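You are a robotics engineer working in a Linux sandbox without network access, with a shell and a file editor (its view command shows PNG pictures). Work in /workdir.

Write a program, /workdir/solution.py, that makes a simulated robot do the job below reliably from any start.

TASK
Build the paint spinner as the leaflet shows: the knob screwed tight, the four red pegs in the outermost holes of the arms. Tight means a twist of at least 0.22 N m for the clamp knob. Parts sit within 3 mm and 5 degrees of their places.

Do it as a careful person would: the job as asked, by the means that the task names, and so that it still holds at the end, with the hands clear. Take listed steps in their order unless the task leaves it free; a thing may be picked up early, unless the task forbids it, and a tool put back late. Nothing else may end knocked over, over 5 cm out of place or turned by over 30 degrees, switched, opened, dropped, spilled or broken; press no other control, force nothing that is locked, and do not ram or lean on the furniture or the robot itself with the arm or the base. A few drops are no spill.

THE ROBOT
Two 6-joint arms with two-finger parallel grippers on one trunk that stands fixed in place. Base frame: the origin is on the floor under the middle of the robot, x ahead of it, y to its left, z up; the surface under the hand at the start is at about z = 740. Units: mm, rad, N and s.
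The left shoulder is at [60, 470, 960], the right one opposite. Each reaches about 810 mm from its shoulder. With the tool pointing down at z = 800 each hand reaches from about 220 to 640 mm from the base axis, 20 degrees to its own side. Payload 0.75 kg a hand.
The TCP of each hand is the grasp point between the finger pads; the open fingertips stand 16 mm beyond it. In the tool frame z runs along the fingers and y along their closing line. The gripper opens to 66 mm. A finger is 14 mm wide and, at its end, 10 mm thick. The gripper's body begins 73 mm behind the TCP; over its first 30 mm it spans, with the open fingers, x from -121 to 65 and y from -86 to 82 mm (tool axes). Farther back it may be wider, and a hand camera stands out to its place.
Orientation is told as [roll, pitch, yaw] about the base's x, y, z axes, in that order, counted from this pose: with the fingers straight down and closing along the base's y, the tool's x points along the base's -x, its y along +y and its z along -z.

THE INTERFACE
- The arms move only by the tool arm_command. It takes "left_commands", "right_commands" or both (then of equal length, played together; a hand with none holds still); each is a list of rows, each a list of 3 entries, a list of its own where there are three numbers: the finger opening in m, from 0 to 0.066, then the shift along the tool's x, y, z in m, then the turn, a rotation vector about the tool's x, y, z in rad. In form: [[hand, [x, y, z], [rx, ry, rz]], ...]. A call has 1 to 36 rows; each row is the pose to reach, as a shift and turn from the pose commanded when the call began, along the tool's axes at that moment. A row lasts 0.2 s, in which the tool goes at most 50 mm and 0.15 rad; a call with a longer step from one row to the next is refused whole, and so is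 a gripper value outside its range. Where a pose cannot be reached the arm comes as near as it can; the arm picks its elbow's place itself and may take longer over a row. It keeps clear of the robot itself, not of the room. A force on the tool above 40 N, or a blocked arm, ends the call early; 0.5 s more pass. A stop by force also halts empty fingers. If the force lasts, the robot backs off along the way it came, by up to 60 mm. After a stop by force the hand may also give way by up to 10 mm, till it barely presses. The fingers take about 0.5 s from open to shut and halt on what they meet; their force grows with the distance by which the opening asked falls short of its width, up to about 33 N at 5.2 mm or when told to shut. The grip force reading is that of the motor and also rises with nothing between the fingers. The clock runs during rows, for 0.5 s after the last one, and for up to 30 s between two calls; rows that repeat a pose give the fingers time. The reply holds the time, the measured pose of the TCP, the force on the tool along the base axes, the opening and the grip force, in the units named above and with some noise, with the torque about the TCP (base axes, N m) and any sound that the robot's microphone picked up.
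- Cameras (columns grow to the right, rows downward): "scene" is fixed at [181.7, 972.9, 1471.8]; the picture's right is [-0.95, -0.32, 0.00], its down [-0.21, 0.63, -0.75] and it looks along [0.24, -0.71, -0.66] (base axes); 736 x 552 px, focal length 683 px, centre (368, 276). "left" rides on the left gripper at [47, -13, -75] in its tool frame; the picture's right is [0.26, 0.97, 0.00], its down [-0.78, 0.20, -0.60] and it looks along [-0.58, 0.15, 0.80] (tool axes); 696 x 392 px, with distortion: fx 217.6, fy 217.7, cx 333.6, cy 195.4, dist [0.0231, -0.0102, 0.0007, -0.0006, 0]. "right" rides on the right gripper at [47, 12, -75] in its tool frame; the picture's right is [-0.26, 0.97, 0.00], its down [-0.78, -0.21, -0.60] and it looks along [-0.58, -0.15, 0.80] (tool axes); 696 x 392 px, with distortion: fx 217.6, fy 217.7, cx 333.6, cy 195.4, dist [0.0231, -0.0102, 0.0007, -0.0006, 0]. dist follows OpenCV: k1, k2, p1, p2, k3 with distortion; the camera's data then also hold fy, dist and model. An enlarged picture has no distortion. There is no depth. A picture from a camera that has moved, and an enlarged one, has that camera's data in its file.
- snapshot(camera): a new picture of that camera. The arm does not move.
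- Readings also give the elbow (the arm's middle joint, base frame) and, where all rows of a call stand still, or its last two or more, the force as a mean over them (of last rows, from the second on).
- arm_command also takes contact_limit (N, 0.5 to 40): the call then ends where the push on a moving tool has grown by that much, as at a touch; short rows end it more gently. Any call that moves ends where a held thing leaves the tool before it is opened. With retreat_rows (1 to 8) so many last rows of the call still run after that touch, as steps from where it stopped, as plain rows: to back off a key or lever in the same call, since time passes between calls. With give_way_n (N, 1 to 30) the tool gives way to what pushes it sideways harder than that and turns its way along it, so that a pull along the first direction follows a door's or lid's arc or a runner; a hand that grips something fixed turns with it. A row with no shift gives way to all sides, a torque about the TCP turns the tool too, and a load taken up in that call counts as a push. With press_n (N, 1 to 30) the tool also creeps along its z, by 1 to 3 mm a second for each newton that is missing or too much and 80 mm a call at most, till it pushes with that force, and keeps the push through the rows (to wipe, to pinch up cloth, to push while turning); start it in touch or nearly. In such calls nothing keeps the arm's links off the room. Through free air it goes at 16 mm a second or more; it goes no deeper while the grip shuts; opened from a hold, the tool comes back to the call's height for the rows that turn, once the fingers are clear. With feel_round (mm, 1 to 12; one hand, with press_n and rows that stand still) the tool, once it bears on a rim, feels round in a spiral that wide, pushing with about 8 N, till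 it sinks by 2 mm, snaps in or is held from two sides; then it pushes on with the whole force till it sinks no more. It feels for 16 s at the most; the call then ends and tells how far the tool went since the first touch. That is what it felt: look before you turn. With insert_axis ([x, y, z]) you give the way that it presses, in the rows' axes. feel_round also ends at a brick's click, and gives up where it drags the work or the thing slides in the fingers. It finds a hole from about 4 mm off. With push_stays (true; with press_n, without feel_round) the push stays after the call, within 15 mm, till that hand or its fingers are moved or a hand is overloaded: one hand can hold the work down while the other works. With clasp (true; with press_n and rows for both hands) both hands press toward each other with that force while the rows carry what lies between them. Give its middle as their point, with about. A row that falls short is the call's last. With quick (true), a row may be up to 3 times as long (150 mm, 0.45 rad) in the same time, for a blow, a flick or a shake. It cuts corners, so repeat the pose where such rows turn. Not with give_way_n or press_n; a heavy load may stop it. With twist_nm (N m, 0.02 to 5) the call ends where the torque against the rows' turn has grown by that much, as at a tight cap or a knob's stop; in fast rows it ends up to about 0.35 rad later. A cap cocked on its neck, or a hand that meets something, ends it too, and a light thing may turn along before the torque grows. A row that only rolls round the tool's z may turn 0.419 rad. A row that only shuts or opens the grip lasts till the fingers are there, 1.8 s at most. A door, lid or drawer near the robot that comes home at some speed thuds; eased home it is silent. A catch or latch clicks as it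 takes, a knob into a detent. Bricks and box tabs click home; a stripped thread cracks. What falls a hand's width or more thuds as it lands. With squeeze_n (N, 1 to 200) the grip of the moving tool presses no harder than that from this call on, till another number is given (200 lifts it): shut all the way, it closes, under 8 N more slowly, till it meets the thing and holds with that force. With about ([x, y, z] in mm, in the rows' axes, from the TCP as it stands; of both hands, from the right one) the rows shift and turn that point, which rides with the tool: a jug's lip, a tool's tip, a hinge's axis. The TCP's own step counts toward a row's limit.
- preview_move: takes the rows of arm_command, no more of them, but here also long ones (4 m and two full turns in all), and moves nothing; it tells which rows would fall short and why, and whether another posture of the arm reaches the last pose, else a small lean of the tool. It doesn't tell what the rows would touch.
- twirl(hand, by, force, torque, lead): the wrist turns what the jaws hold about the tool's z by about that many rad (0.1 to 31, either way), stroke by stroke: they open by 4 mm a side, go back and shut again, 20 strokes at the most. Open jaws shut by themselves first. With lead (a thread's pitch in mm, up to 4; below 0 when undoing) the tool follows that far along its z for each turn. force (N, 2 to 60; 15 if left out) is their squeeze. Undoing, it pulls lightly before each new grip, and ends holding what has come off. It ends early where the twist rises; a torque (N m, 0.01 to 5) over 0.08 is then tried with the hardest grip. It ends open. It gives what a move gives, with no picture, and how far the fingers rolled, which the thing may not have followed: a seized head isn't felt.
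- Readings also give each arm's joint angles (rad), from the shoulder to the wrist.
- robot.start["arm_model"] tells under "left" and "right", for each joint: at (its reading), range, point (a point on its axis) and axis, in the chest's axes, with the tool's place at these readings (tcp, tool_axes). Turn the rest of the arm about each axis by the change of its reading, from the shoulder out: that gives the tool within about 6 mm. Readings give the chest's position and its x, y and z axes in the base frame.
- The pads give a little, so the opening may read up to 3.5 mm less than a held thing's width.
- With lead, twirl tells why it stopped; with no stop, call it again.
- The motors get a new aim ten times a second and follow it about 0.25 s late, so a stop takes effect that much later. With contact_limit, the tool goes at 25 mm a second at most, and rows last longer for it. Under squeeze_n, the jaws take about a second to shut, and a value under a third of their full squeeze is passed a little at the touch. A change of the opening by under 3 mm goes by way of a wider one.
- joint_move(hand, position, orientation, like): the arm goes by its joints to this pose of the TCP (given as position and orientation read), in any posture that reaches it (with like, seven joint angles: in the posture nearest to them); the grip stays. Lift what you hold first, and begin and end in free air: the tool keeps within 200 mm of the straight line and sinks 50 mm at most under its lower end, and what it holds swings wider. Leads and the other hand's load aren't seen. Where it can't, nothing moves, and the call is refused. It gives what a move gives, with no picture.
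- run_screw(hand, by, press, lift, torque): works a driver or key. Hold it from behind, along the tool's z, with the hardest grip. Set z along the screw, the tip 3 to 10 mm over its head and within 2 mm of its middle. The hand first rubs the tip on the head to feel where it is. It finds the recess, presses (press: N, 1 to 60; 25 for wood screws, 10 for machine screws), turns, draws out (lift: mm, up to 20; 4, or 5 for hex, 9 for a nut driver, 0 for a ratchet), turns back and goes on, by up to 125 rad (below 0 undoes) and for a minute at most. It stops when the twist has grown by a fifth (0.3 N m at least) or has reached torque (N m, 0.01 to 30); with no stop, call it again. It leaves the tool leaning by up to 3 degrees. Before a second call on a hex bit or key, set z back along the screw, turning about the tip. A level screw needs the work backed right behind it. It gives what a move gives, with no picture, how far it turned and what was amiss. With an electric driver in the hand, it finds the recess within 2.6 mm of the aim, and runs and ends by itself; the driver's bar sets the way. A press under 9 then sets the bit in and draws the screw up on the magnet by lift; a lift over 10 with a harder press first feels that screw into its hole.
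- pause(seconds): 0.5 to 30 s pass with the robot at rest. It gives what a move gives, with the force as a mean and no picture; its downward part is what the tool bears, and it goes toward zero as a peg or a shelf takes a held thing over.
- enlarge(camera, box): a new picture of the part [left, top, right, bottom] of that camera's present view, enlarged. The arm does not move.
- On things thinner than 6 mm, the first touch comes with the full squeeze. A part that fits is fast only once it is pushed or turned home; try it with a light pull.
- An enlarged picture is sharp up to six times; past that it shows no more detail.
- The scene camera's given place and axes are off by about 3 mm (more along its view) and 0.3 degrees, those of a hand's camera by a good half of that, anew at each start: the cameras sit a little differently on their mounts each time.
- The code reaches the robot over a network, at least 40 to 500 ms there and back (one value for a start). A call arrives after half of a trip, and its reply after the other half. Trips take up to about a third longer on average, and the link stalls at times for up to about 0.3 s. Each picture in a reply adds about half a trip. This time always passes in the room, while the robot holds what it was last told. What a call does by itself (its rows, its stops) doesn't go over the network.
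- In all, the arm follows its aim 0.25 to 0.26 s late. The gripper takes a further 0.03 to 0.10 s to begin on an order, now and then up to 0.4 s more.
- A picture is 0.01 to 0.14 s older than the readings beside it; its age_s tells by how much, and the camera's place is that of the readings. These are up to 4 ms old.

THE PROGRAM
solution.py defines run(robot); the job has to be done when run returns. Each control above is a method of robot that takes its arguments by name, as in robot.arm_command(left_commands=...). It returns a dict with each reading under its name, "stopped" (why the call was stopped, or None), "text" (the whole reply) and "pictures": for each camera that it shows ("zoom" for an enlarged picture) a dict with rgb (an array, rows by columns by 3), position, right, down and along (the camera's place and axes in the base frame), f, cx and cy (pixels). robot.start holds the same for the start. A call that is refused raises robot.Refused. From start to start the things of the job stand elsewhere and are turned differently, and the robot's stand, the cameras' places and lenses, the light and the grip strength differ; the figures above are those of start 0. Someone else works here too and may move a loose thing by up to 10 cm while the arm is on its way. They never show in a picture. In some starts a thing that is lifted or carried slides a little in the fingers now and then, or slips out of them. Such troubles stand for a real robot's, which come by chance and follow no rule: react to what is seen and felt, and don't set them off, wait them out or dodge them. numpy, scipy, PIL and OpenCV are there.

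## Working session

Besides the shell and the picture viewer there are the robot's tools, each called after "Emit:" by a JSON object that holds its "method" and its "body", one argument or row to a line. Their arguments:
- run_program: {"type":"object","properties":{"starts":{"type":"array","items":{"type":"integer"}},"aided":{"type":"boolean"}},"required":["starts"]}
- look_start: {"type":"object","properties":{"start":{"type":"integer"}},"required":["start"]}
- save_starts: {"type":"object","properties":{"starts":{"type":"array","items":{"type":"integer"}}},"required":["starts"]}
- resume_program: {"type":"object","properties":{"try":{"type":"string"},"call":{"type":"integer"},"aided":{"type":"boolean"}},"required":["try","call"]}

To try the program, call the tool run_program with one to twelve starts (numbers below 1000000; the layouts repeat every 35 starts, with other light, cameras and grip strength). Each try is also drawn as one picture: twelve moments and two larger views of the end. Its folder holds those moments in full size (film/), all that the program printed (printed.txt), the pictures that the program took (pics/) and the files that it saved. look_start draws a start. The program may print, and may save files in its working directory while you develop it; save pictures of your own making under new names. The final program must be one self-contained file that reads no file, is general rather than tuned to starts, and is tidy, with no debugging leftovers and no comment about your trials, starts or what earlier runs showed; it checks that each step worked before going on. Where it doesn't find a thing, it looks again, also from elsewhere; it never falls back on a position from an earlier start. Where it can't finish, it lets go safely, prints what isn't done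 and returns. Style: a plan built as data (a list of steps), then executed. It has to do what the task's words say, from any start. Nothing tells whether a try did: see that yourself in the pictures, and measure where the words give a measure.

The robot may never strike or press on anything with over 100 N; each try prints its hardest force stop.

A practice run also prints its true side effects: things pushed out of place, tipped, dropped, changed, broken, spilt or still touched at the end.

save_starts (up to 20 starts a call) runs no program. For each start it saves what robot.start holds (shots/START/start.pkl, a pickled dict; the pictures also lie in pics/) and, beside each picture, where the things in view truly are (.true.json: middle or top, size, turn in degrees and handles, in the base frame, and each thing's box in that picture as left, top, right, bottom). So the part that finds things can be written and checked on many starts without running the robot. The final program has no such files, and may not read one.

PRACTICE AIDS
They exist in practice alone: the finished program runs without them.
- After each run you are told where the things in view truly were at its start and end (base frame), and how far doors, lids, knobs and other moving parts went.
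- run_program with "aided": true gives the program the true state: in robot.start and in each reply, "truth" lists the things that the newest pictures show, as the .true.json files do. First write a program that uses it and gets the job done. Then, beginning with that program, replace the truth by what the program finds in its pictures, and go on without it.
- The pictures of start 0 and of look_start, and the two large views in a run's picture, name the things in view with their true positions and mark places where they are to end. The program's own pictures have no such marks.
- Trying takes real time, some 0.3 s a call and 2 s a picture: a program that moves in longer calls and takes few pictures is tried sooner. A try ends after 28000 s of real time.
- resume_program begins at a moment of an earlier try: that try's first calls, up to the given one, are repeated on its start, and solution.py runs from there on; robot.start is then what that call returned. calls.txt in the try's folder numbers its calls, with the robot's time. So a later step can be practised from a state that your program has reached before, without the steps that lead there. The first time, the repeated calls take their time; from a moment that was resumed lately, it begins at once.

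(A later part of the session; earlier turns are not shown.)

```bash
cd /workdir; cat src/b_arm.py src/k_bench.py
```

```text
# ---------------------------------------------------------------- arms

SHOULDER = {"left": np.array([60.0, 470, 960]), "right": np.array([60.0, -470, 960])}
ELBOW = np.array([59.55, 0, 300])
FOREARM = 300.0
HAND = 199.7
JOINT_LOW = np.array([-3.0, -1.75, 0.36, -1.5, 0.2, -2.8])
JOINT_HIGH = np.array([3.0, 1.2, 3.0, 1.5, 2.1, 2.8])
BODY_EDGE = np.array([150.0, 860.0])  # x and z of the upper front edge of the robot's own frame
LAG_GAIN = np.array([0.5, 0.6, 0.45, 0.45, 0.35, 0.35])
WIDE_OPEN = 66.0


def forward(side, q):
    R = rot_z(q[0]) @ rot_y(q[1])
    p = SHOULDER[side] + R @ ELBOW
    R = R @ rot_y(q[2])
    p = p + R[:, 2] * FOREARM
    R = R @ rot_z(q[3]) @ rot_y(q[4]) @ rot_z(q[5])
    return pose(R, p + R[:, 2] * HAND)


def inverse(side, T, least_bend=0.0):
    """Joint angles for a tool pose, elbow up; out of reach, the elbow comes out straight."""
    wrist = T[:3, 3] - HAND * T[:3, 2] - SHOULDER[side]
    upper, kink = norm(ELBOW), np.arctan2(ELBOW[0], ELBOW[2])
    bend = np.arccos(np.clip((wrist @ wrist - upper ** 2 - FOREARM ** 2) / (2 * upper * FOREARM), -1, np.cos(least_bend)))
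    lift = (np.arctan2(np.hypot(wrist[0], wrist[1]), wrist[2])
            - np.arctan2(FOREARM * np.sin(bend), upper + FOREARM * np.cos(bend)))
    M = (rot_z(heading(wrist)) @ rot_y(lift + bend)).T @ T[:3, :3]
    return np.array([heading(wrist), lift - kink, bend + kink, np.arctan2(M[1, 2], M[0, 2]),
                     np.arccos(np.clip(M[2, 2], -1, 1)), np.arctan2(M[2, 1], -M[2, 0])])


def weight_levers(q):
    """How far out the weight hangs from each joint, roughly and from a middle posture, in m."""
    hand = 0.1 * np.sin(q[1] + q[2] + q[4])
    fore = 0.2 * np.sin(q[1] + q[2]) + hand / 2
    return np.array([0, 0.25 * np.sin(q[1] + 0.2) + fore - 0.3, fore - 0.2, 0.1 * np.sin(q[3]), hand, 0])


def usual_lag(q, way):
    """By how much the joints trail their command, from weight and friction, when moving that way."""
    levers = weight_levers(q)
    sag = np.array([0, 7.0, 3.5, 0, 0, 0]) + np.array([0, 45, 68, 0, 136, 0]) * levers
    friction = np.array([1.5, 17.5 + 40 * levers[1], 4.5, 1.5, 3.0, 3.0])
    return (way * friction - sag) / 1000


def read_pose(reply, side):
    R = Rotation.from_euler("xyz", reply[side + "_orientation"]).as_matrix() @ FINGERS_DOWN
    return pose(R, reply[side + "_position"])


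class Arm:
    """One arm, moved in true poses: joint offsets, sag and friction are made up for."""

    def __init__(self, robot, side):
        self.robot, self.side = robot, side
        self.sign = 1 if side == "left" else -1
        self.offsets = np.zeros(6)
        self.flex = np.zeros(6)
        self.given_mount = inv(read_pose(robot.start, side)) @ camera_pose(robot.start["pictures"][side])
        self.mount = self.given_mount
        self.opening = WIDE_OPEN
        self.partner = None
        self.read(robot.start)
        self.take_up()
        self.extra_lag = np.zeros((2, 6))

    def read(self, reply):
        self.q = inverse(self.side, read_pose(reply, self.side))
        self.width = reply[self.side + "_opening"]
        self.force = np.array(reply.get(self.side + "_mean force", reply[self.side + "_contact_force"]))
        self.stopped = reply["stopped"]
        self.reply = reply

    def pose_at(self, q):
        return forward(self.side, q + self.offsets + self.flex * weight_levers(q))

    @property
    def T(self):
        return self.pose_at(self.q)

    def joints(self, T):
        q = inverse(self.side, T, 0.12) - self.offsets
        return q - self.flex * weight_levers(q)

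    def strain(self, T):
        """How awkward a tool pose is, by the stretch of the elbow and the twist of the wrist; inf out of reach."""
        q = self.joints(T)
        if np.any(q < JOINT_LOW) or np.any(q > JOINT_HIGH):
            return np.inf
        if T[0, 3] < 400:
            points = apply(forward(self.side, q), hand_skin(self.sign, WIDE_OPEN)[::5])
            if np.hypot(*np.maximum(points[:, ::2] - BODY_EDGE, 0).T).min() < 27:
                return np.inf
        return (max(0.0, 0.8 - q[2]) / 0.25) ** 2 + (q[3] / 1.5) ** 2 + (q[5] / 3.2) ** 4

    def send(self, rows, **options):
        self.read(self.robot.arm_command(**{self.side + "_commands": rows}, **options))
        self.command = self.command @ pose(rot(rows[-1][2]), 1000 * np.array(rows[-1][1]))
        self.partner.read(self.reply)
        if self.stopped:
            self.take_up()
            self.partner.take_up()
        elif "out of reach" in self.reply["text"]:
            wanted, self.command = self.command, forward(self.side, self.q + usual_lag(self.q, 0))
            if norm(wanted[:3, 3] - self.command[:3, 3]) > 25:
                raise Trouble(f"the {self.side} hand falls short of its aim")

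    def take_up(self):
        """Notes that the robot has made the measured pose the commanded one."""
        self.command = forward(self.side, self.q)

    def resync(self):
        """In free air: commands the present pose outright, so that the command is known exactly."""
        T = forward(self.side, self.q + usual_lag(self.q, 0))
        with contextlib.suppress(self.robot.Refused):
            self.read(self.robot.joint_move(
                hand=self.side, position=list(T[:3, 3]), like=list(self.reply[self.side + "_joint angles"]),
                orientation=list(Rotation.from_matrix(T[:3, :3] @ FINGERS_DOWN).as_euler("xyz"))))
            self.command = forward(self.side, self.q) if self.stopped else T
            self.extra_lag[:] = 0

    def aim(self, joint_rows):
        """Commands these joint angles, a row each."""
        for part in np.array_split(joint_rows, -(-len(joint_rows) // 36)):
            moves = [inv(self.command) @ forward(self.side, q) for q in part]
            self.send([[self.opening / 1000, list(D[:3, 3] / 1000), list(rotvec(D))] for D in moves])
            if self.stopped:
                raise Trouble(f"the {self.side} hand was stopped: {self.stopped}")

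    def nudge(self, shift):
        """Shifts the command as it stands, and with it the push on whatever the hand holds."""
        self.aim([inverse(self.side, shifted(self.command, s * shift)) for s in (0.5, 1, 1)])

    def relax(self):
        """Aims at the middle of the joints' play, so that the tool neither presses nor creeps off."""
        self.aim([self.q + usual_lag(self.q, 0) + self.extra_lag.mean(0)] * 2)

    def follow(self, path, free=True):
        """Runs along true poses, a row each.  In free air it learns how the joints trail."""
        start = q = self.q
        aims, way = [inverse(self.side, self.command)], np.zeros(6)
        lag = aims[0] - q
        for T in path:
            step = self.joints(T) - q
            q = q + step
            way = np.clip(way + step / 0.002, -1, 1)
            wanted = usual_lag(q, np.sign(step)) + np.where(step > 0, *self.extra_lag)
            lag = lag + (wanted - lag) * np.minimum(abs(step) / 0.002, 1)
            D = inv(forward(self.side, aims[-1])) @ forward(self.side, q + lag)
            aims += list(np.linspace(aims[-1], q + lag, 2 + int(max(norm(D[:3, 3]) / 45, norm(rotvec(D)) / 0.13)))[1:])
        self.aim(aims[1:] + aims[-1:])
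        if abs(self.q - start).max() > 0.3:
            self.extra_lag *= 0.5
        elif free:
            learnt = LAG_GAIN * np.clip(q - self.q, -0.012, 0.012)
            self.extra_lag += [learnt * np.clip(way, 0.25, 1), learnt * np.clip(-way, 0.25, 1)]

    def line(self, start, goal, speed):
        """Poses on the straight way from start to goal, eased at both ends; speed is in mm a row."""
        q0, q1 = inverse(self.side, start), inverse(self.side, goal)
        turn = max(norm(rotvec(inv(start) @ goal)), abs(q1[5] - q0[5]))
        rows = max(norm(goal[:3, 3] - start[:3, 3]) / speed, turn / min(0.12, speed * 0.006))
        count = int(np.ceil(rows)) + (2 if rows > 2 else 0) or 1
        pace = np.minimum(np.minimum(np.arange(1, count + 1), np.arange(count, 0, -1)), 3.0)
        path = []
        for s in np.cumsum(pace) / pace.sum():
            R = start[:3, :3] @ rot(rotvec(inv(start) @ goal) * s)
            if turn > 1.5:
                R = forward(self.side, q0 + s * (q1 - q0))[:3, :3]
            path.append(pose(R, start[:3, 3] + s * (goal[:3, 3] - start[:3, 3])))
        return path

    def move(self, goal, speed=30.0, free=True):
        self.follow(self.line(self.T, goal, speed), free)

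    def settle(self, goal, within=0.7, tries=5, speed=8.0):
        """Moves to goal and corrects till the readings agree with it."""
        for _ in range(tries):
            self.move(goal, speed)
            if norm(self.T[:3, 3] - goal[:3, 3]) < within:
                break

    def fingers(self, opening, **options):
        self.opening = float(np.clip(opening, 0, WIDE_OPEN))
        self.send([[self.opening / 1000, [0, 0, 0], [0, 0, 0]]] * 2, **options)
        return self.width


# ---------------------------------------------------------------- looking and moving about

CONTENTS = ("board", "holder", "foot", "bowl", "blue arm", "orange arm", "hub", "knob", "bearing") + 4 * ("peg",)
ROTOR = ("hub", "blue arm", "orange arm", "knob", "peg")
LEAFLET_ON_BOARD = pose(rot_y(-0.941), (200, -3, -6))
# Tool poses (x, y, z, yaw, lean) from which the bench is first pictured.
SURVEY = {
    "left": [(300, 560, 1000, 0, 0.15), (420, 520, 1000, 0, 0.5), (400, 250, 980, -0.2, 0.5), (280, 250, 1000, 0.5, 0.1),
             (300, 60, 960, -0.9, 0.1), (430, 90, 960, -0.5, 0.45), (400, 200, 940, -1.7, 0), (520, 260, 940, -2.6, -0.3)],
    "right": [(290, -350, 1000, 0, 0.15), (430, -330, 1000, -0.2, 0.5), (480, -250, 950, -1.0, 0.1),
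              (290, -170, 1000, -0.3, 0.15), (430, -90, 960, 0.4, 0.5), (300, -60, 960, 0.9, 0.1), (420, -220, 940, 1.7, 0),
              (580, -230, 930, 2.7, -0.4)],
}
SEEN = 0.45
ASKEW = (3, 3, 3, 0.1, 0.1, 0.1)
AT_A_GLANCE = (2, 2, 1, 0.02, 0.02, 0.02)


class Bench:
    """The two arms, what is known of the things before them, and the part in hand."""

    def __init__(self, robot):
        self.robot = robot
        self.arms = left, right = Arm(robot, "left"), Arm(robot, "right")
        left.partner, right.partner = right, left
        self.things = []
        self.held = self.grip = self.in_hand = None

    def named(self, name):
        return next(thing for thing in self.things if thing.name == name)

    def but(self, *these):
        return [thing for thing in self.things if thing not in these]

    def travel(self, arm, goal, alone=True, sag=0.0):
        """Takes a hand up, over the things and down to goal; the other one first gets out of its way."""
        if alone:
            self.park(arm.partner)
        load, speed = hand_skin(arm.sign, round(arm.width))[::3], 35.0
        laden = self.held and self.grip.arm is arm
        if laden:
            load, speed = np.vstack([load, apply(self.in_hand, self.held.shape.skin)]), 15.0
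        start, leaflet = arm.T, [thing for thing in self.things if thing.name == "leaflet"]
        swept = np.vstack([apply(T, load[::5]) for T in [start] + arm.line(start, goal, 45)])
        top = BODY_EDGE[1] + 15 if swept[:, 0].min() < BODY_EDGE[0] + 40 else BOARD_Z + 45
        top = max([top] + [thing.skin[:, 2].max() for thing in self.but(self.held, *leaflet)
                           if plan_gap(swept, thing.skin).min() < 40])
        drop = max(T[2, 3] - apply(T, load)[:, 2].min() for T in [start] + arm.line(start, goal, 45))
        up, over = (shifted(T, max(0.0, top + 18 + sag + drop - T[2, 3]) * UP) for T in (start, goal))
        for back in (0, 50, 100, 150):
            stops = [start, up] + [shifted(T, (-back, 0, 0)) for T in (up, over) if back] + [over, goal]
            legs = [arm.line(a, b, speed) for a, b in zip(stops, stops[1:])]
            if all(thing.gap(apply(T, load)) > 6 for thing in leaflet for leg in legs[1:-1] for T in leg[:-1]):
                break
        arm.follow(sum(legs, []))
        if not laden:
            arm.resync()

    def park(self, arm):
        rest = tool_pose((260, arm.sign * 520, 1030))
        if norm(arm.T[:3, 3] - rest[:3, 3]) > 40:
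            self.travel(arm, rest, alone=False)

    def snapshot(self, arm):
        return View(self.robot.snapshot(camera=arm.side)["pictures"][arm.side], arm)

    def closeup(self, arm, centres, radius):
        """An enlarged picture of the surroundings of some points."""
        lens = self.robot.start["pictures"][arm.side]
        size = np.array(lens["rgb"].shape[1::-1])
        local = apply(inv(arm.T @ arm.mount), centres).reshape(-1, 3)
        pixels, span = local[:, :2] / local[:, 2:] * lens["f"] + (lens["cx"], lens["cy"]), radius / local[:, 2:] * lens["f"]
        low, high = np.clip((pixels - span).min(0), 0, size), np.clip((pixels + span).max(0), 0, size)
        half = size / 2 * np.clip(((high - low) / size).max(), 1 / 6, 1)
        middle = np.clip((low + high) / 2, half, size - half)
        box = [int(x) for x in np.r_[middle - half, middle + half]]
        return View(self.robot.enlarge(camera=arm.side, box=box)["pictures"]["zoom"], arm)

    def screens(self, thing):
        """The things that may hide some of this one."""
        return [(other.shape, other.T) for other in self.but(self.held) if other.name not in ("board", "leaflet", thing.name)
                and norm(other.at - thing.at) < other.shape.size + thing.shape.size + 120]

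    def stances(self, thing):
        """How a thing may stand at its place, on the board, on the table or across the edge: poses and spreads."""
        T = upright(*thing.at[:2], BOARD_Z, heading(thing.T[:3, 0]))
        flat, found = (6, 6, 1.5, 0.008, 0.008, 0.15), []
        if thing.name == "board":
            return [(T, flat)]
        board = self.named("board")
        local = apply(inv(board.T), T[:3, 3])
        beyond = abs(local[:2]) - board.shape.skin[:, :2].max(0)
        out, past = board.T[:3, beyond.argmax()] * np.sign(local[beyond.argmax()]), beyond.max()
        extent = (thing.shape.skin[thing.shape.skin[:, 2] < 2] @ T[:3, :3].T @ out).max()
        if past < 4:
            found.append((T, flat))
        if -4 < past < extent + 2 and extent > 10:
            edge = pose(p=T[:3, 3] - past * out)
            tilt = np.arcsin((BOARD_Z - TABLE_Z) / (max(past, 0) + extent))
            found.append((edge @ pose(rot(tilt * np.cross(UP, out))) @ inv(edge) @ T, (6, 6, 2.5, 0.06, 0.06, 0.15)))
        if -extent < past < 4 and 10 < extent < 30:
            found += [(corner, ASKEW) for corner in tipped(T, 0.22) if corner[:3, 2] @ out > 0.1]
        if past > min(extent - 4, 15):
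            found.append((shifted(T, (TABLE_Z - BOARD_Z) * UP), flat))
        return found

    def fit_resting(self, thing, views, reach):
        """Fits a thing that rests near where it is thought to be; gives its pose and the support for it."""
        if not thing.on_bench:
            level = inv(thing.T) @ pose(p=thing.skin.mean(0))
            return fit(views, thing.shape, thing.T, ASKEW, self.screens(thing), reach, 0.15 * thing.lying, level)
        period = KINDS[thing.name].period
        turn = 0.0 if not period else period / 2 if period < 2 else min(0.07, reach / thing.shape.radius)
        return max((fit(views, thing.shape, T, spread, self.screens(thing), reach, turn) for T, spread in self.stances(thing)),
                   key=lambda found: found[1])

    def search(self, thing, views, guesses):
        """Of the guesses, the one that fits best and is no other thing: its merit and its pose."""
        best = (0.0, guesses[0][1])
        for score, T in sorted(guesses, key=lambda guess: -guess[0]):
            trial = Thing(thing.name, T)
            near = [view for view in views if view.shows(apply(T, [(0, 0, KINDS[thing.name].level)]), 5)[0]]
            near = sorted(views if thing.shape.size > 200 else near, key=lambda view: -norm(view.eye - trial.at))
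            if near and score > best[0]:
                trial.T, support = self.fit_resting(trial, near if thing.shape.size > 200 else near[-4:], 6)
                body = np.vstack([trial.skin, trial.skin.mean(0)])
                if all(other.gap(body) > -3 for other in self.but(thing) if other.name not in ("board", "leaflet")):
                    best = max(best, (score * support, trial.T), key=lambda found: found[0])
        return best

    def lookout(self, point, before, arms):
        """Pictures a point from close by and above, from another side than the views before."""
        options = []
        for arm, yaw, lean in itertools.product(arms, np.arange(12) * np.pi / 6, (-0.55, -0.3, 0.0, 0.3, 0.5)):
            T = tool_pose((0, 0, 0), yaw, lean)
            T = shifted(T, point - apply(T, (-20, 0, 180)))
            T[2, 3] = max(T[2, 3], 915)
            eye = apply(T, arm.mount[:3, 3])
            same = sum(np.exp(-norm(eye - view.eye) / 70) for view in before)
            options.append((0.3 * arm.strain(T) + (angle(eye - point, UP) / 0.6) ** 2 + 3 * same, arm, T))
        for cost, arm, T in sorted(options, key=lambda option: option[0]):
            if cost < np.inf and crowding(hand_points(arm, T, WIDE_OPEN), self.things)[0] < 0.1:
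                self.travel(arm, T)
                arm.fingers(WIDE_OPEN)
                view = self.snapshot(arm)
                view.screens = [(thing.shape, thing.T) for thing in self.things if thing.name in HOLDS and not thing.loose]
                return [view]
        return []

    def in_bowl(self, point):
        """Whether a point lies over the floor of the bowl, once that is on the foot."""
        return any(bowl.name == "bowl" and not bowl.loose and norm(point[:2] - bowl.at[:2]) < 125 for bowl in self.things)

    def guesses(self, thing, views, point):
        """How a part may have come to rest round a point: on the bench or in the bowl, upright or not."""
        reach, found = 130 + thing.shape.radius, []
        area = (*(point[:2] - reach), *(point[:2] + reach))
        floors = [(BOARD_Z, False), (BOARD_Z, True), (TABLE_Z, True)]
        floors += [(bowl.at[2] + 3, lying) for bowl in self.but(thing) if bowl.name == "bowl" and not bowl.loose
                   for lying in (False, True)]
        for floor, lying in floors:
            if not lying or thing.name in ROLLERS:
                found += [(score, T) for score, T in candidates(views, thing.name, area, 5, floor, lying)
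                          if self.in_bowl(T[:3, 3]) == (floor > BOARD_Z)]
        return found + [(0.8, T) for T in slanting_bars(views, thing.name, area)] if symmetry(thing.name) else found

    def bears_out(self, view, thing, T):
        """Whether one picture by itself shows a part at T."""
        support = fit([view], thing.shape, T, AT_A_GLANCE, self.screens(Thing(thing.name, T)), 3)[1]
        return support > SEEN and (thing.name != "peg" or view.redness(T) > 0.4)

    def spot(self, thing, views, point):
        """The pose in which the views show a part, at its last place or round a point; None if they do not."""
        merit, T = 0.0, thing.T
        if not thing.on_bench and len(views) > 1 and norm(point[:2] - thing.at[:2]) < 30:
            T, merit = max((self.fit_resting(Thing(thing.name, T), views, 8) for T in tipped(thing.T)), key=lambda f: f[1])
        if merit < 0.6 or not self.bears_out(views[-1], thing, T):
            merit, T = self.search(thing, views, self.guesses(thing, views, point))
        return T if merit > SEEN else None

    def find(self, thing):
        """Looks for a thing at its last place and round it, from several sides, and then all over the bench,
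        till two pictures agree on where it is."""
        grid = [np.array([x, y, BOARD_Z]) for x in (320, 470, 620) for y in steps(-400, 680, 180)]
        last, views = np.r_[thing.at[:2], min(thing.at[2], 830)], []
        thing.lost = True
        for point in 4 * [last] + sorted(grid, key=lambda point: norm(point - last)):
            for _ in range(3):
                views = views[-3:] + self.lookout(point, views, self.arms)
                T = self.spot(thing, views, point)
                if T is None:
                    break
                point = T[:3, 3]
                if sum(self.bears_out(view, thing, T) for view in views) > 1:
                    thing.T, thing.lost = T, False
                    return
        raise Trouble(f"the {thing.name} is nowhere to be seen")

    def find_lost(self):
        for thing in self.things:
            if thing.lost:
                self.find(thing)

    def survey(self):
        """Pictures the bench, calibrates the hands and finds everything."""
        views = []
        for arm in self.arms:
            self.park(arm)
        for shift in (0, 35, -35):
            for arm in self.arms:
                for x, y, z, yaw, lean in SURVEY[arm.side]:
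                    arm.move(tool_pose((x - abs(shift), y + shift, z), yaw + shift / 150, lean), 35)
                    views.append(self.snapshot(arm))
                self.park(arm)
            if calibrate(self.arms, views):
                break
        else:
            raise Trouble("the hands' pictures do not agree")
        self.things, missing = [], []
        guesses = {name: candidates(views, name, BENCH, CONTENTS.count(name) + 3) for name in set(CONTENTS)}
        for name in CONTENTS:
            thing = Thing(name, np.eye(4), loose=name in HOLDS)
            merit, thing.T = self.search(thing, views, guesses[name])
            (self.things if merit > SEEN or name == "board" else missing).append(thing)
        leaflet = Thing("leaflet", self.named("board").T @ LEAFLET_ON_BOARD)
        T, support = fit(views, leaflet.shape, leaflet.T, (2, 12, 8, 0.02, 0.01, 0.02), reach=16)
        self.things.append(Thing("leaflet", T) if support > SEEN else leaflet)
        for thing in missing:
            self.find(thing)
            self.things.append(thing)
```

```bash
cd /workdir; cat src/j_planner.py; cat dev/an.py; cat dev/tr.sh
```

```text
# ---------------------------------------------------------------- choosing grips and places

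# How far the fingers may lean from a part's axis: for fine work, for a far part, to stand up
# a fallen one, and to carry it as it lies.
LEANS = (-0.3, -0.15, 0.0, 0.15, 0.3, 0.45, 0.58, 0.68, 0.76)
FAR_LEANS = LEANS + (0.86, 0.96)
RIGHTING = (-0.76, 0.86, 0.96)
CROSSWISE = tuple(way * (np.pi / 2 + lean) for way in (-1, 1) for lean in (-0.26, -0.13, 0.0, 0.13, 0.26))
MOVE_COST = 1.5
ACROSS = 1.5
HANDOVER = np.array([400.0, -35.0])


@dataclasses.dataclass(frozen=True)
class Grip:
    """Which arm holds a part, where along it, and how far the fingers lean about their closing line.
    A fallen peg may also be held higher or lower than usual, or by its two ends."""
    arm: Arm
    name: str
    along: float
    lean: float
    rise: float = 0.0
    endwise: bool = False

    def on_part(self, roll=0.0):
        """The tool's pose in the part's axes."""
        hold = HOLDS[self.name]
        height = max(hold.height, 2 + 3.5 * np.cos(self.lean) + 5.4 * abs(np.sin(self.lean)) + 18 * abs(roll)) + self.rise
        turn = pose(rot((roll + self.endwise * np.pi / 2, 0, 0)))
        return upright(self.along, hold.across, height) @ turn @ tool_pose((0, 0, 0), 0, self.lean) @ pose(p=-PAD)

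    @property
    def rolls(self):
        """How far askew the fingers may come at the part; it turns to fit as they shut."""
        if symmetry(self.name):
            return 0.0, -0.12, 0.12, -0.24, 0.24
        return (0.0, -0.35, 0.35) if self.name == "peg" and self.crosswise and not self.endwise else (0.0,)

    @property
    def width(self):
        return SHAPES[self.name].skin[:, 2].max() if self.endwise else HOLDS[self.name].width

    @property
    def opening(self):
        return min(self.width + HOLDS[self.name].play, WIDE_OPEN)

    @property
    def crosswise(self):
        return self.lean in CROSSWISE

    @property
    def slant(self):
        """How far the fingers are from plumb when the part is set down."""
        return abs(abs(self.lean) - self.crosswise * np.pi / 2)

    @property
    def cost(self):
        awkward = 6 * self.crosswise + self.endwise + abs(self.rise) / 10
        return (self.slant / 0.65) ** 2 + max(0.0, abs(self.along) - 30) / 35 + awkward


@dataclasses.dataclass
class Reach:
    """A way to have a hand on a part that stands at T, with the loose things that are in its way."""
    cost: float = np.inf
    grip: Grip = None
    T: np.ndarray = None
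    tool: np.ndarray = None
    blockers: tuple = ()


def any_grip(name, arms, leans=FAR_LEANS):
    """The grips on a part, and what each costs."""
    leans = sorted({*leans, *(-lean for lean in leans if symmetry(name))})
    grips = [Grip(arm, name, along, lean) for arm in arms for along in HOLDS[name].along for lean in leans]
    return {grip: grip.cost for grip in grips}


def first_grips(thing, arms):
    """The grips with which a thing can be picked up as it stands or lies, and what each costs."""
    if not thing.lying:
        return any_grip(thing.name, arms)
    grips = list(any_grip(thing.name, arms, RIGHTING + CROSSWISE))
    if thing.name == "peg":
        grips += [dataclasses.replace(grip, rise=rise) for grip in grips if grip.crosswise for rise in (-6, 5)]
        grips += [Grip(arm, "peg", 0.0, way * np.pi / 2, -2.5, True) for arm in arms for way in (-1, 1)]
    return {grip: grip.cost for grip in grips}


def symmetry(name):
    """The turn after which a part can be gripped in the same way; 0 if any will do."""
    return np.pi if len(HOLDS[name].along) > 1 else 0.0


def hand_points(arm, tool, opening):
    return apply(tool, hand_skin(arm.sign, round(opening)))


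def crowding(points, things):
    """The cost of being at these points among the things, and the loose ones that would have to go."""
    if points[:, 2].min() < TABLE_Z + 0.5:
        return np.inf, ()
    cost, blockers = 0.0, ()
    for thing in things:
        room = thing.gap(points)
        if thing.name == "board":
            cost += np.inf if room < -1 else 0.0
        elif room < 2.5:
            cost, blockers = cost + (2 * MOVE_COST if thing.loose else np.inf), blockers + (thing,)
        else:
            cost += max(0.0, 1 - room / 14) ** 2
    return cost, blockers


def ways(T, offers, picking=False, shifts=(0,), taste=None):
    """The ways to have a hand on a part at T, and at T so shifted, with nothing else about; the cheapest first.
    offers gives the grips and what each costs otherwise, taste what a grip costs in a pose of the tool."""
    found = []
    for grip, cost in offers.items():
        yaws = np.arange(0, 2 * np.pi - 0.01, symmetry(grip.name) or np.pi / (24 if grip.crosswise else 12))
        for roll in grip.rolls if picking else (0.0,):
            on_part = grip.on_part(roll)
            for tool in (T @ pose(rot_z(yaw)) @ on_part for yaw in yaws):
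                if tool[2, 2] < (-0.85 if grip.crosswise else -0.3):
                    extra = taste(grip, tool) if taste else grip.crosswise * 5 * (1 + tool[2, 2])
                    strain = max(grip.arm.strain(shifted(tool, shift)) for shift in shifts)
                    found.append(Reach(cost + 10 * abs(roll) + extra + strain, grip, T, tool))
    return sorted((reach for reach in found if reach.cost < np.inf), key=lambda reach: reach.cost)


def swept(reach, shifts=(0,)):
    """Points that the hand passes through on its way to a part and back, and a small part with it."""
    points, shape = hand_points(reach.grip.arm, reach.tool, reach.grip.opening), SHAPES[reach.grip.name]
    lifted = np.vstack([points[::3], apply(reach.T, shape.skin)]) if shape.radius < 20 else points[::3]
    return np.vstack([points + shift for shift in shifts] + [lifted + height * UP for height in (25, 50)])


def cheapest(T, offers, things, picking=False, way=None, taste=None):
    """The cheapest way to have a hand on a part at T among the things, and to draw it along a way if there is one."""
    best, shifts = Reach(), [0] if way is None else np.outer(steps(0, 1, 0.25), way)
    for reach in ways(T, offers, picking, shifts, taste):
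        if reach.cost >= best.cost:
            break
        cost, reach.blockers = crowding(swept(reach, shifts), things)
        reach.cost += cost
        best = min(best, reach, key=lambda reach: reach.cost)
    return best


def best_turn(thing, arms, things, rotor):
    """By how much the rotor should be turned for a hand to get at a part that lies under it; None if no turn helps."""
    axis, best, tried = pose(p=rotor[0].at), (np.inf, None), 0
    for reach in ways(thing.T, first_grips(thing, arms), True):
        if reach.cost >= best[0] or tried > 40:
            break
        points = swept(reach)
        points = points[points[:, 2] < 890]
        cost = reach.cost + crowding(points, things)[0]
        if cost < best[0]:
            tried += 1
            for turn in steps(-np.pi, np.pi, np.pi / 24):
                there = apply(axis @ pose(rot_z(-turn)) @ inv(axis), points)
                total = cost + crowding(there, rotor)[0] + 0.4 * abs(turn) + 0.6 * (abs(turn) > 0.01)
                best = min(best, (total, turn), key=lambda option: option[0])
    return best[1]


def peg_sight(hole, outward, grip, tool):
    """What it costs to set a peg with the camera where this pose has it.  The place of the hole is least sure along
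    the line of sight; that should be nearly plumb, and run the way in which the rotor yields."""
    sight = hole - apply(tool, grip.arm.mount[:3, 3])
    return (max(0.0, abs(angle(sight, -UP) - 0.4) - 0.1) / 0.15) ** 2 + ACROSS * (unit(sight[:2]) @ outward[:2]) ** 2


def seatings(name, goals, arms, things, taste=None):
    """For each grip that can hold a part steadily at one of its goals, the best way to do so."""
    found = {}
    for grip in any_grip(name, arms, LEANS):
        best = min((cheapest(goal, {grip: 1.7 * grip.cost}, things, taste=taste) for goal in goals), key=lambda way: way.cost)
        if best.cost < np.inf:
            found[grip] = best
    limit = max(4, min([way.cost for way in found.values()], default=0) + 0.5)
    return {grip: way for grip, way in found.items() if way.cost < limit}


def free_spots(thing, board, clouds, lying):
    """Poses in which a part can stand or lie on the board, clear of the clouds of points, and the room round each."""
    period = symmetry(thing.name)
    yaws = np.arange(6) * np.pi / 3 if lying else np.arange(0, period, np.pi / 12) if period else [0]
    grid = itertools.product(steps(-165, 165, 22), steps(-435, 435, 22), yaws)
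    spots = np.array([board.T @ upright(x, y, 0, yaw) for x, y, yaw in grid])
    half = 60 if lying else thing.shape.skin[:, 1].max()
    spine = np.outer(steps(-95, 95, 20) if period else [0.0], (1, 0, 0))
    points = np.einsum("nab,kb->nka", spots[:, :3, :3], spine) + spots[:, None, :3, 3]
    room = np.min([plan_gap(points, cloud).min(1) for cloud in clouds], axis=0) - half
    middle = points[:, abs(spine[:, 0]) < 55]
    good = (room > 12) & (plan_gap(middle, board.skin).max(1) < -min(half + 12, 45))
    return spots[good] @ (on_its_side(thing.name) if lying else np.eye(4)), room[good]


def stretch(grip, places):
    """Roughly what it costs to reach as far as these places with a grip."""
    beyond = np.linalg.norm(places - SHOULDER[grip.arm.side][:2], axis=1) - 200 * np.sin(grip.slant) - 560
    return (np.maximum(0, beyond) / 25) ** 2


def stopover(thing, onward, arms, things, coming=(), keep_out=(), shun=None, held=None):
    """The cheapest way to pick a part up and stand it where one of the onward grips can take it,
    also when the coming things are there.  A fallen part may first have to be laid elsewhere."""
    board = next(other for other in things if other.name == "board")
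    clouds = [other.skin for other in [*things, *coming] if other is not board] + [*keep_out]
    picks = [Reach(0.0, held)] if held else [cheapest(thing.T, first_grips(thing, [arm]), things, True) for arm in arms]
    best = (np.inf, Reach(), Reach())
    for pick in filter(lambda pick: pick.grip, picks):
        spots, room = free_spots(thing, board, clouds, pick.grip.crosswise)
        offers = any_grip(thing.name, arms, RIGHTING) if pick.grip.crosswise else onward
        xy = spots[:, :2, 3]
        guess = np.maximum(0, 1 - room / 50) + np.linalg.norm(xy - thing.at[:2], axis=1) / 600
        if shun is not None:
            guess += 1.5 * np.maximum(0, 1 - np.linalg.norm(xy - shun, axis=1) / 200)
        later = np.min([cost + stretch(grip, xy) for grip, cost in offers.items()], axis=0)
        bound, tried = pick.cost + guess + later + stretch(pick.grip, xy), 0
        for k in np.argsort(bound):
            if bound[k] > best[0] - 0.15 or tried > (12 if best[0] < np.inf else 60):
                break
            put = cheapest(spots[k], {pick.grip: 0.0}, things)
            if put.grip and not put.blockers:
                tried += 1
                cost = pick.cost + guess[k] + put.cost + cheapest(spots[k], offers, [*things, *coming]).cost
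                best = min(best, (cost, pick, put), key=lambda option: option[0])
    return best


def choose_site(foot, builder, things):
    """Where the foot should stand for the work, and the loose things in the way of getting it there."""
    board = next(other for other in things if other.name == "board")
    grid = [(x, y, 0) for x in steps(-110, 110, 15) for y in steps(-380, 380, 15)]
    sites = np.vstack([foot.at, apply(board.T, grid)])
    slide = np.linalg.norm(sites - foot.at, axis=1)
    near, far = (np.linalg.norm(sites[:, :2] - SHOULDER[arm.side][:2], axis=1) for arm in (builder, builder.partner))
    cost = (0.8 * (slide > 0) + slide / 400 + (np.maximum(0, near - 480) / 35) ** 2 + (np.maximum(0, far - 770) / 28) ** 2
            + (np.maximum(0, 240 - np.linalg.norm(sites[:, :2] - HANDOVER * (1, builder.sign), axis=1)) / 45) ** 2)
    track = foot.at + np.linspace(0, 1, 12)[:, None, None] * (sites - foot.at)
    in_way = {}
    for thing in things:
        if thing is not board:
            in_way[thing] = (plan_gap(track, thing.skin).min(0) < 76) & (slide > 0)
            if thing.name != "bowl":
                in_way[thing] |= plan_gap(sites, thing.skin) < (150 if thing.loose else 140)
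            cost += np.where(in_way[thing], 0.6 * MOVE_COST if thing.loose else np.inf, 0)
    best = cost.argmin()
    return upright(*sites[best][:2], foot.at[2]), [thing for thing in in_way if in_way[thing][best]]
import sys;sys.path.insert(0,'/workdir/dev')
from sol import *
import pickle,os,time,glob
from tfit import draw,sheet
np.set_printoptions(precision=1,suppress=True,linewidth=200)
class R:pass
exec(open('/workdir/dev/rec.py').read())
class Run:
    def __init__(s,name):
        s.dir=d=glob.glob(f'/workdir/runs/{name}')[0];s.L=list(_read(d+'/log.pkl'));s.F=pickle.load(open(d+'/fits.pkl','rb')) if os.path.exists(d+'/fits.pkl') else []
        r=R();r.start=_unpack(s.L[0][2]);s.B=Builder(r);s.A={a.side:a for a in s.B.arms}
        if not os.path.exists(d+'/calib.pkl'):
            V=[s.view(i) for i in range(1,38) if s.L[i][0]=='snapshot'][:16];calibrate(s.B.arms,V);pickle.dump([(a.offsets,a.flex,a.mount) for a in s.B.arms],open(d+'/calib.pkl','wb'))
        for a,c in zip(s.B.arms,pickle.load(open(d+'/calib.pkl','rb'))): a.offsets,a.flex,a.mount=c
    def at(s,i):
        j=max(k for k in range(i+1) if 'left_position' in s.L[k][2])
        for a in s.A.values(): a.read(s.L[j][2])
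    def view(s,i):
        s.at(i);n,k,r=s.L[i];return View(list(_unpack(r)['pictures'].values())[0],s.A[k['camera']])
    def truth(s,i,name,at):
        t=[t for t in s.L[i][2].get('truth',[]) if name.split()[0] in t['name'] and ('holder' in t['name'])==(name=='holder') and ('board' in t['name'])==(name=='board')]
        return min(t,key=lambda t:norm(np.array(t['centre'])-at)) if t else None
    def fits(s,a,b,names=None,least=0):
        for n,name,g,T,q,v in s.F:
            if a<=n<=b and name in KINDS and (not names or name in names) and q>=least:
                c=apply(T,(0,0,SHAPES[name].skin[:,2].max()/2));t=s.truth(n,name,c)
                print(n,name,'%.2f'%q,'d',T[:3,3]-g[:3,3],'tilt %.1f'%np.degrees(angle(T[:3,2],UP)),*(['err',c-t['centre'],'t',t['tilt']] if t else []),len(v))
    def pic(s,i,name=None,k=-1,which=3,size=(696,392)):
        f=[x for x in s.F if x[0]==i and (name is None or x[1]==name)];f=[f[k]] if name else list({x[1]:x for x in sorted(f,key=lambda x:x[4])}.values())
        im=draw(s.view(i),[(SHAPES[x[1]],x[which],()) for x in f],size);cv2.putText(im,str(i),(4,16),0,.55,(0,255,255),2);return im
#!/bin/bash
# tr.sh RUN a b : trace lines with call numbers a..b, repeated fits folded
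awk -v a=$2 -v b=$3 '$1>=a && $1<=b' /workdir/runs/$1/trace.txt | cut -c1-170 | awk '{k=$1" "$4; if($3=="fit"){ if(k==p) next; p=k}; $2=""; print}' | sed 's/\[ /[/g'
```

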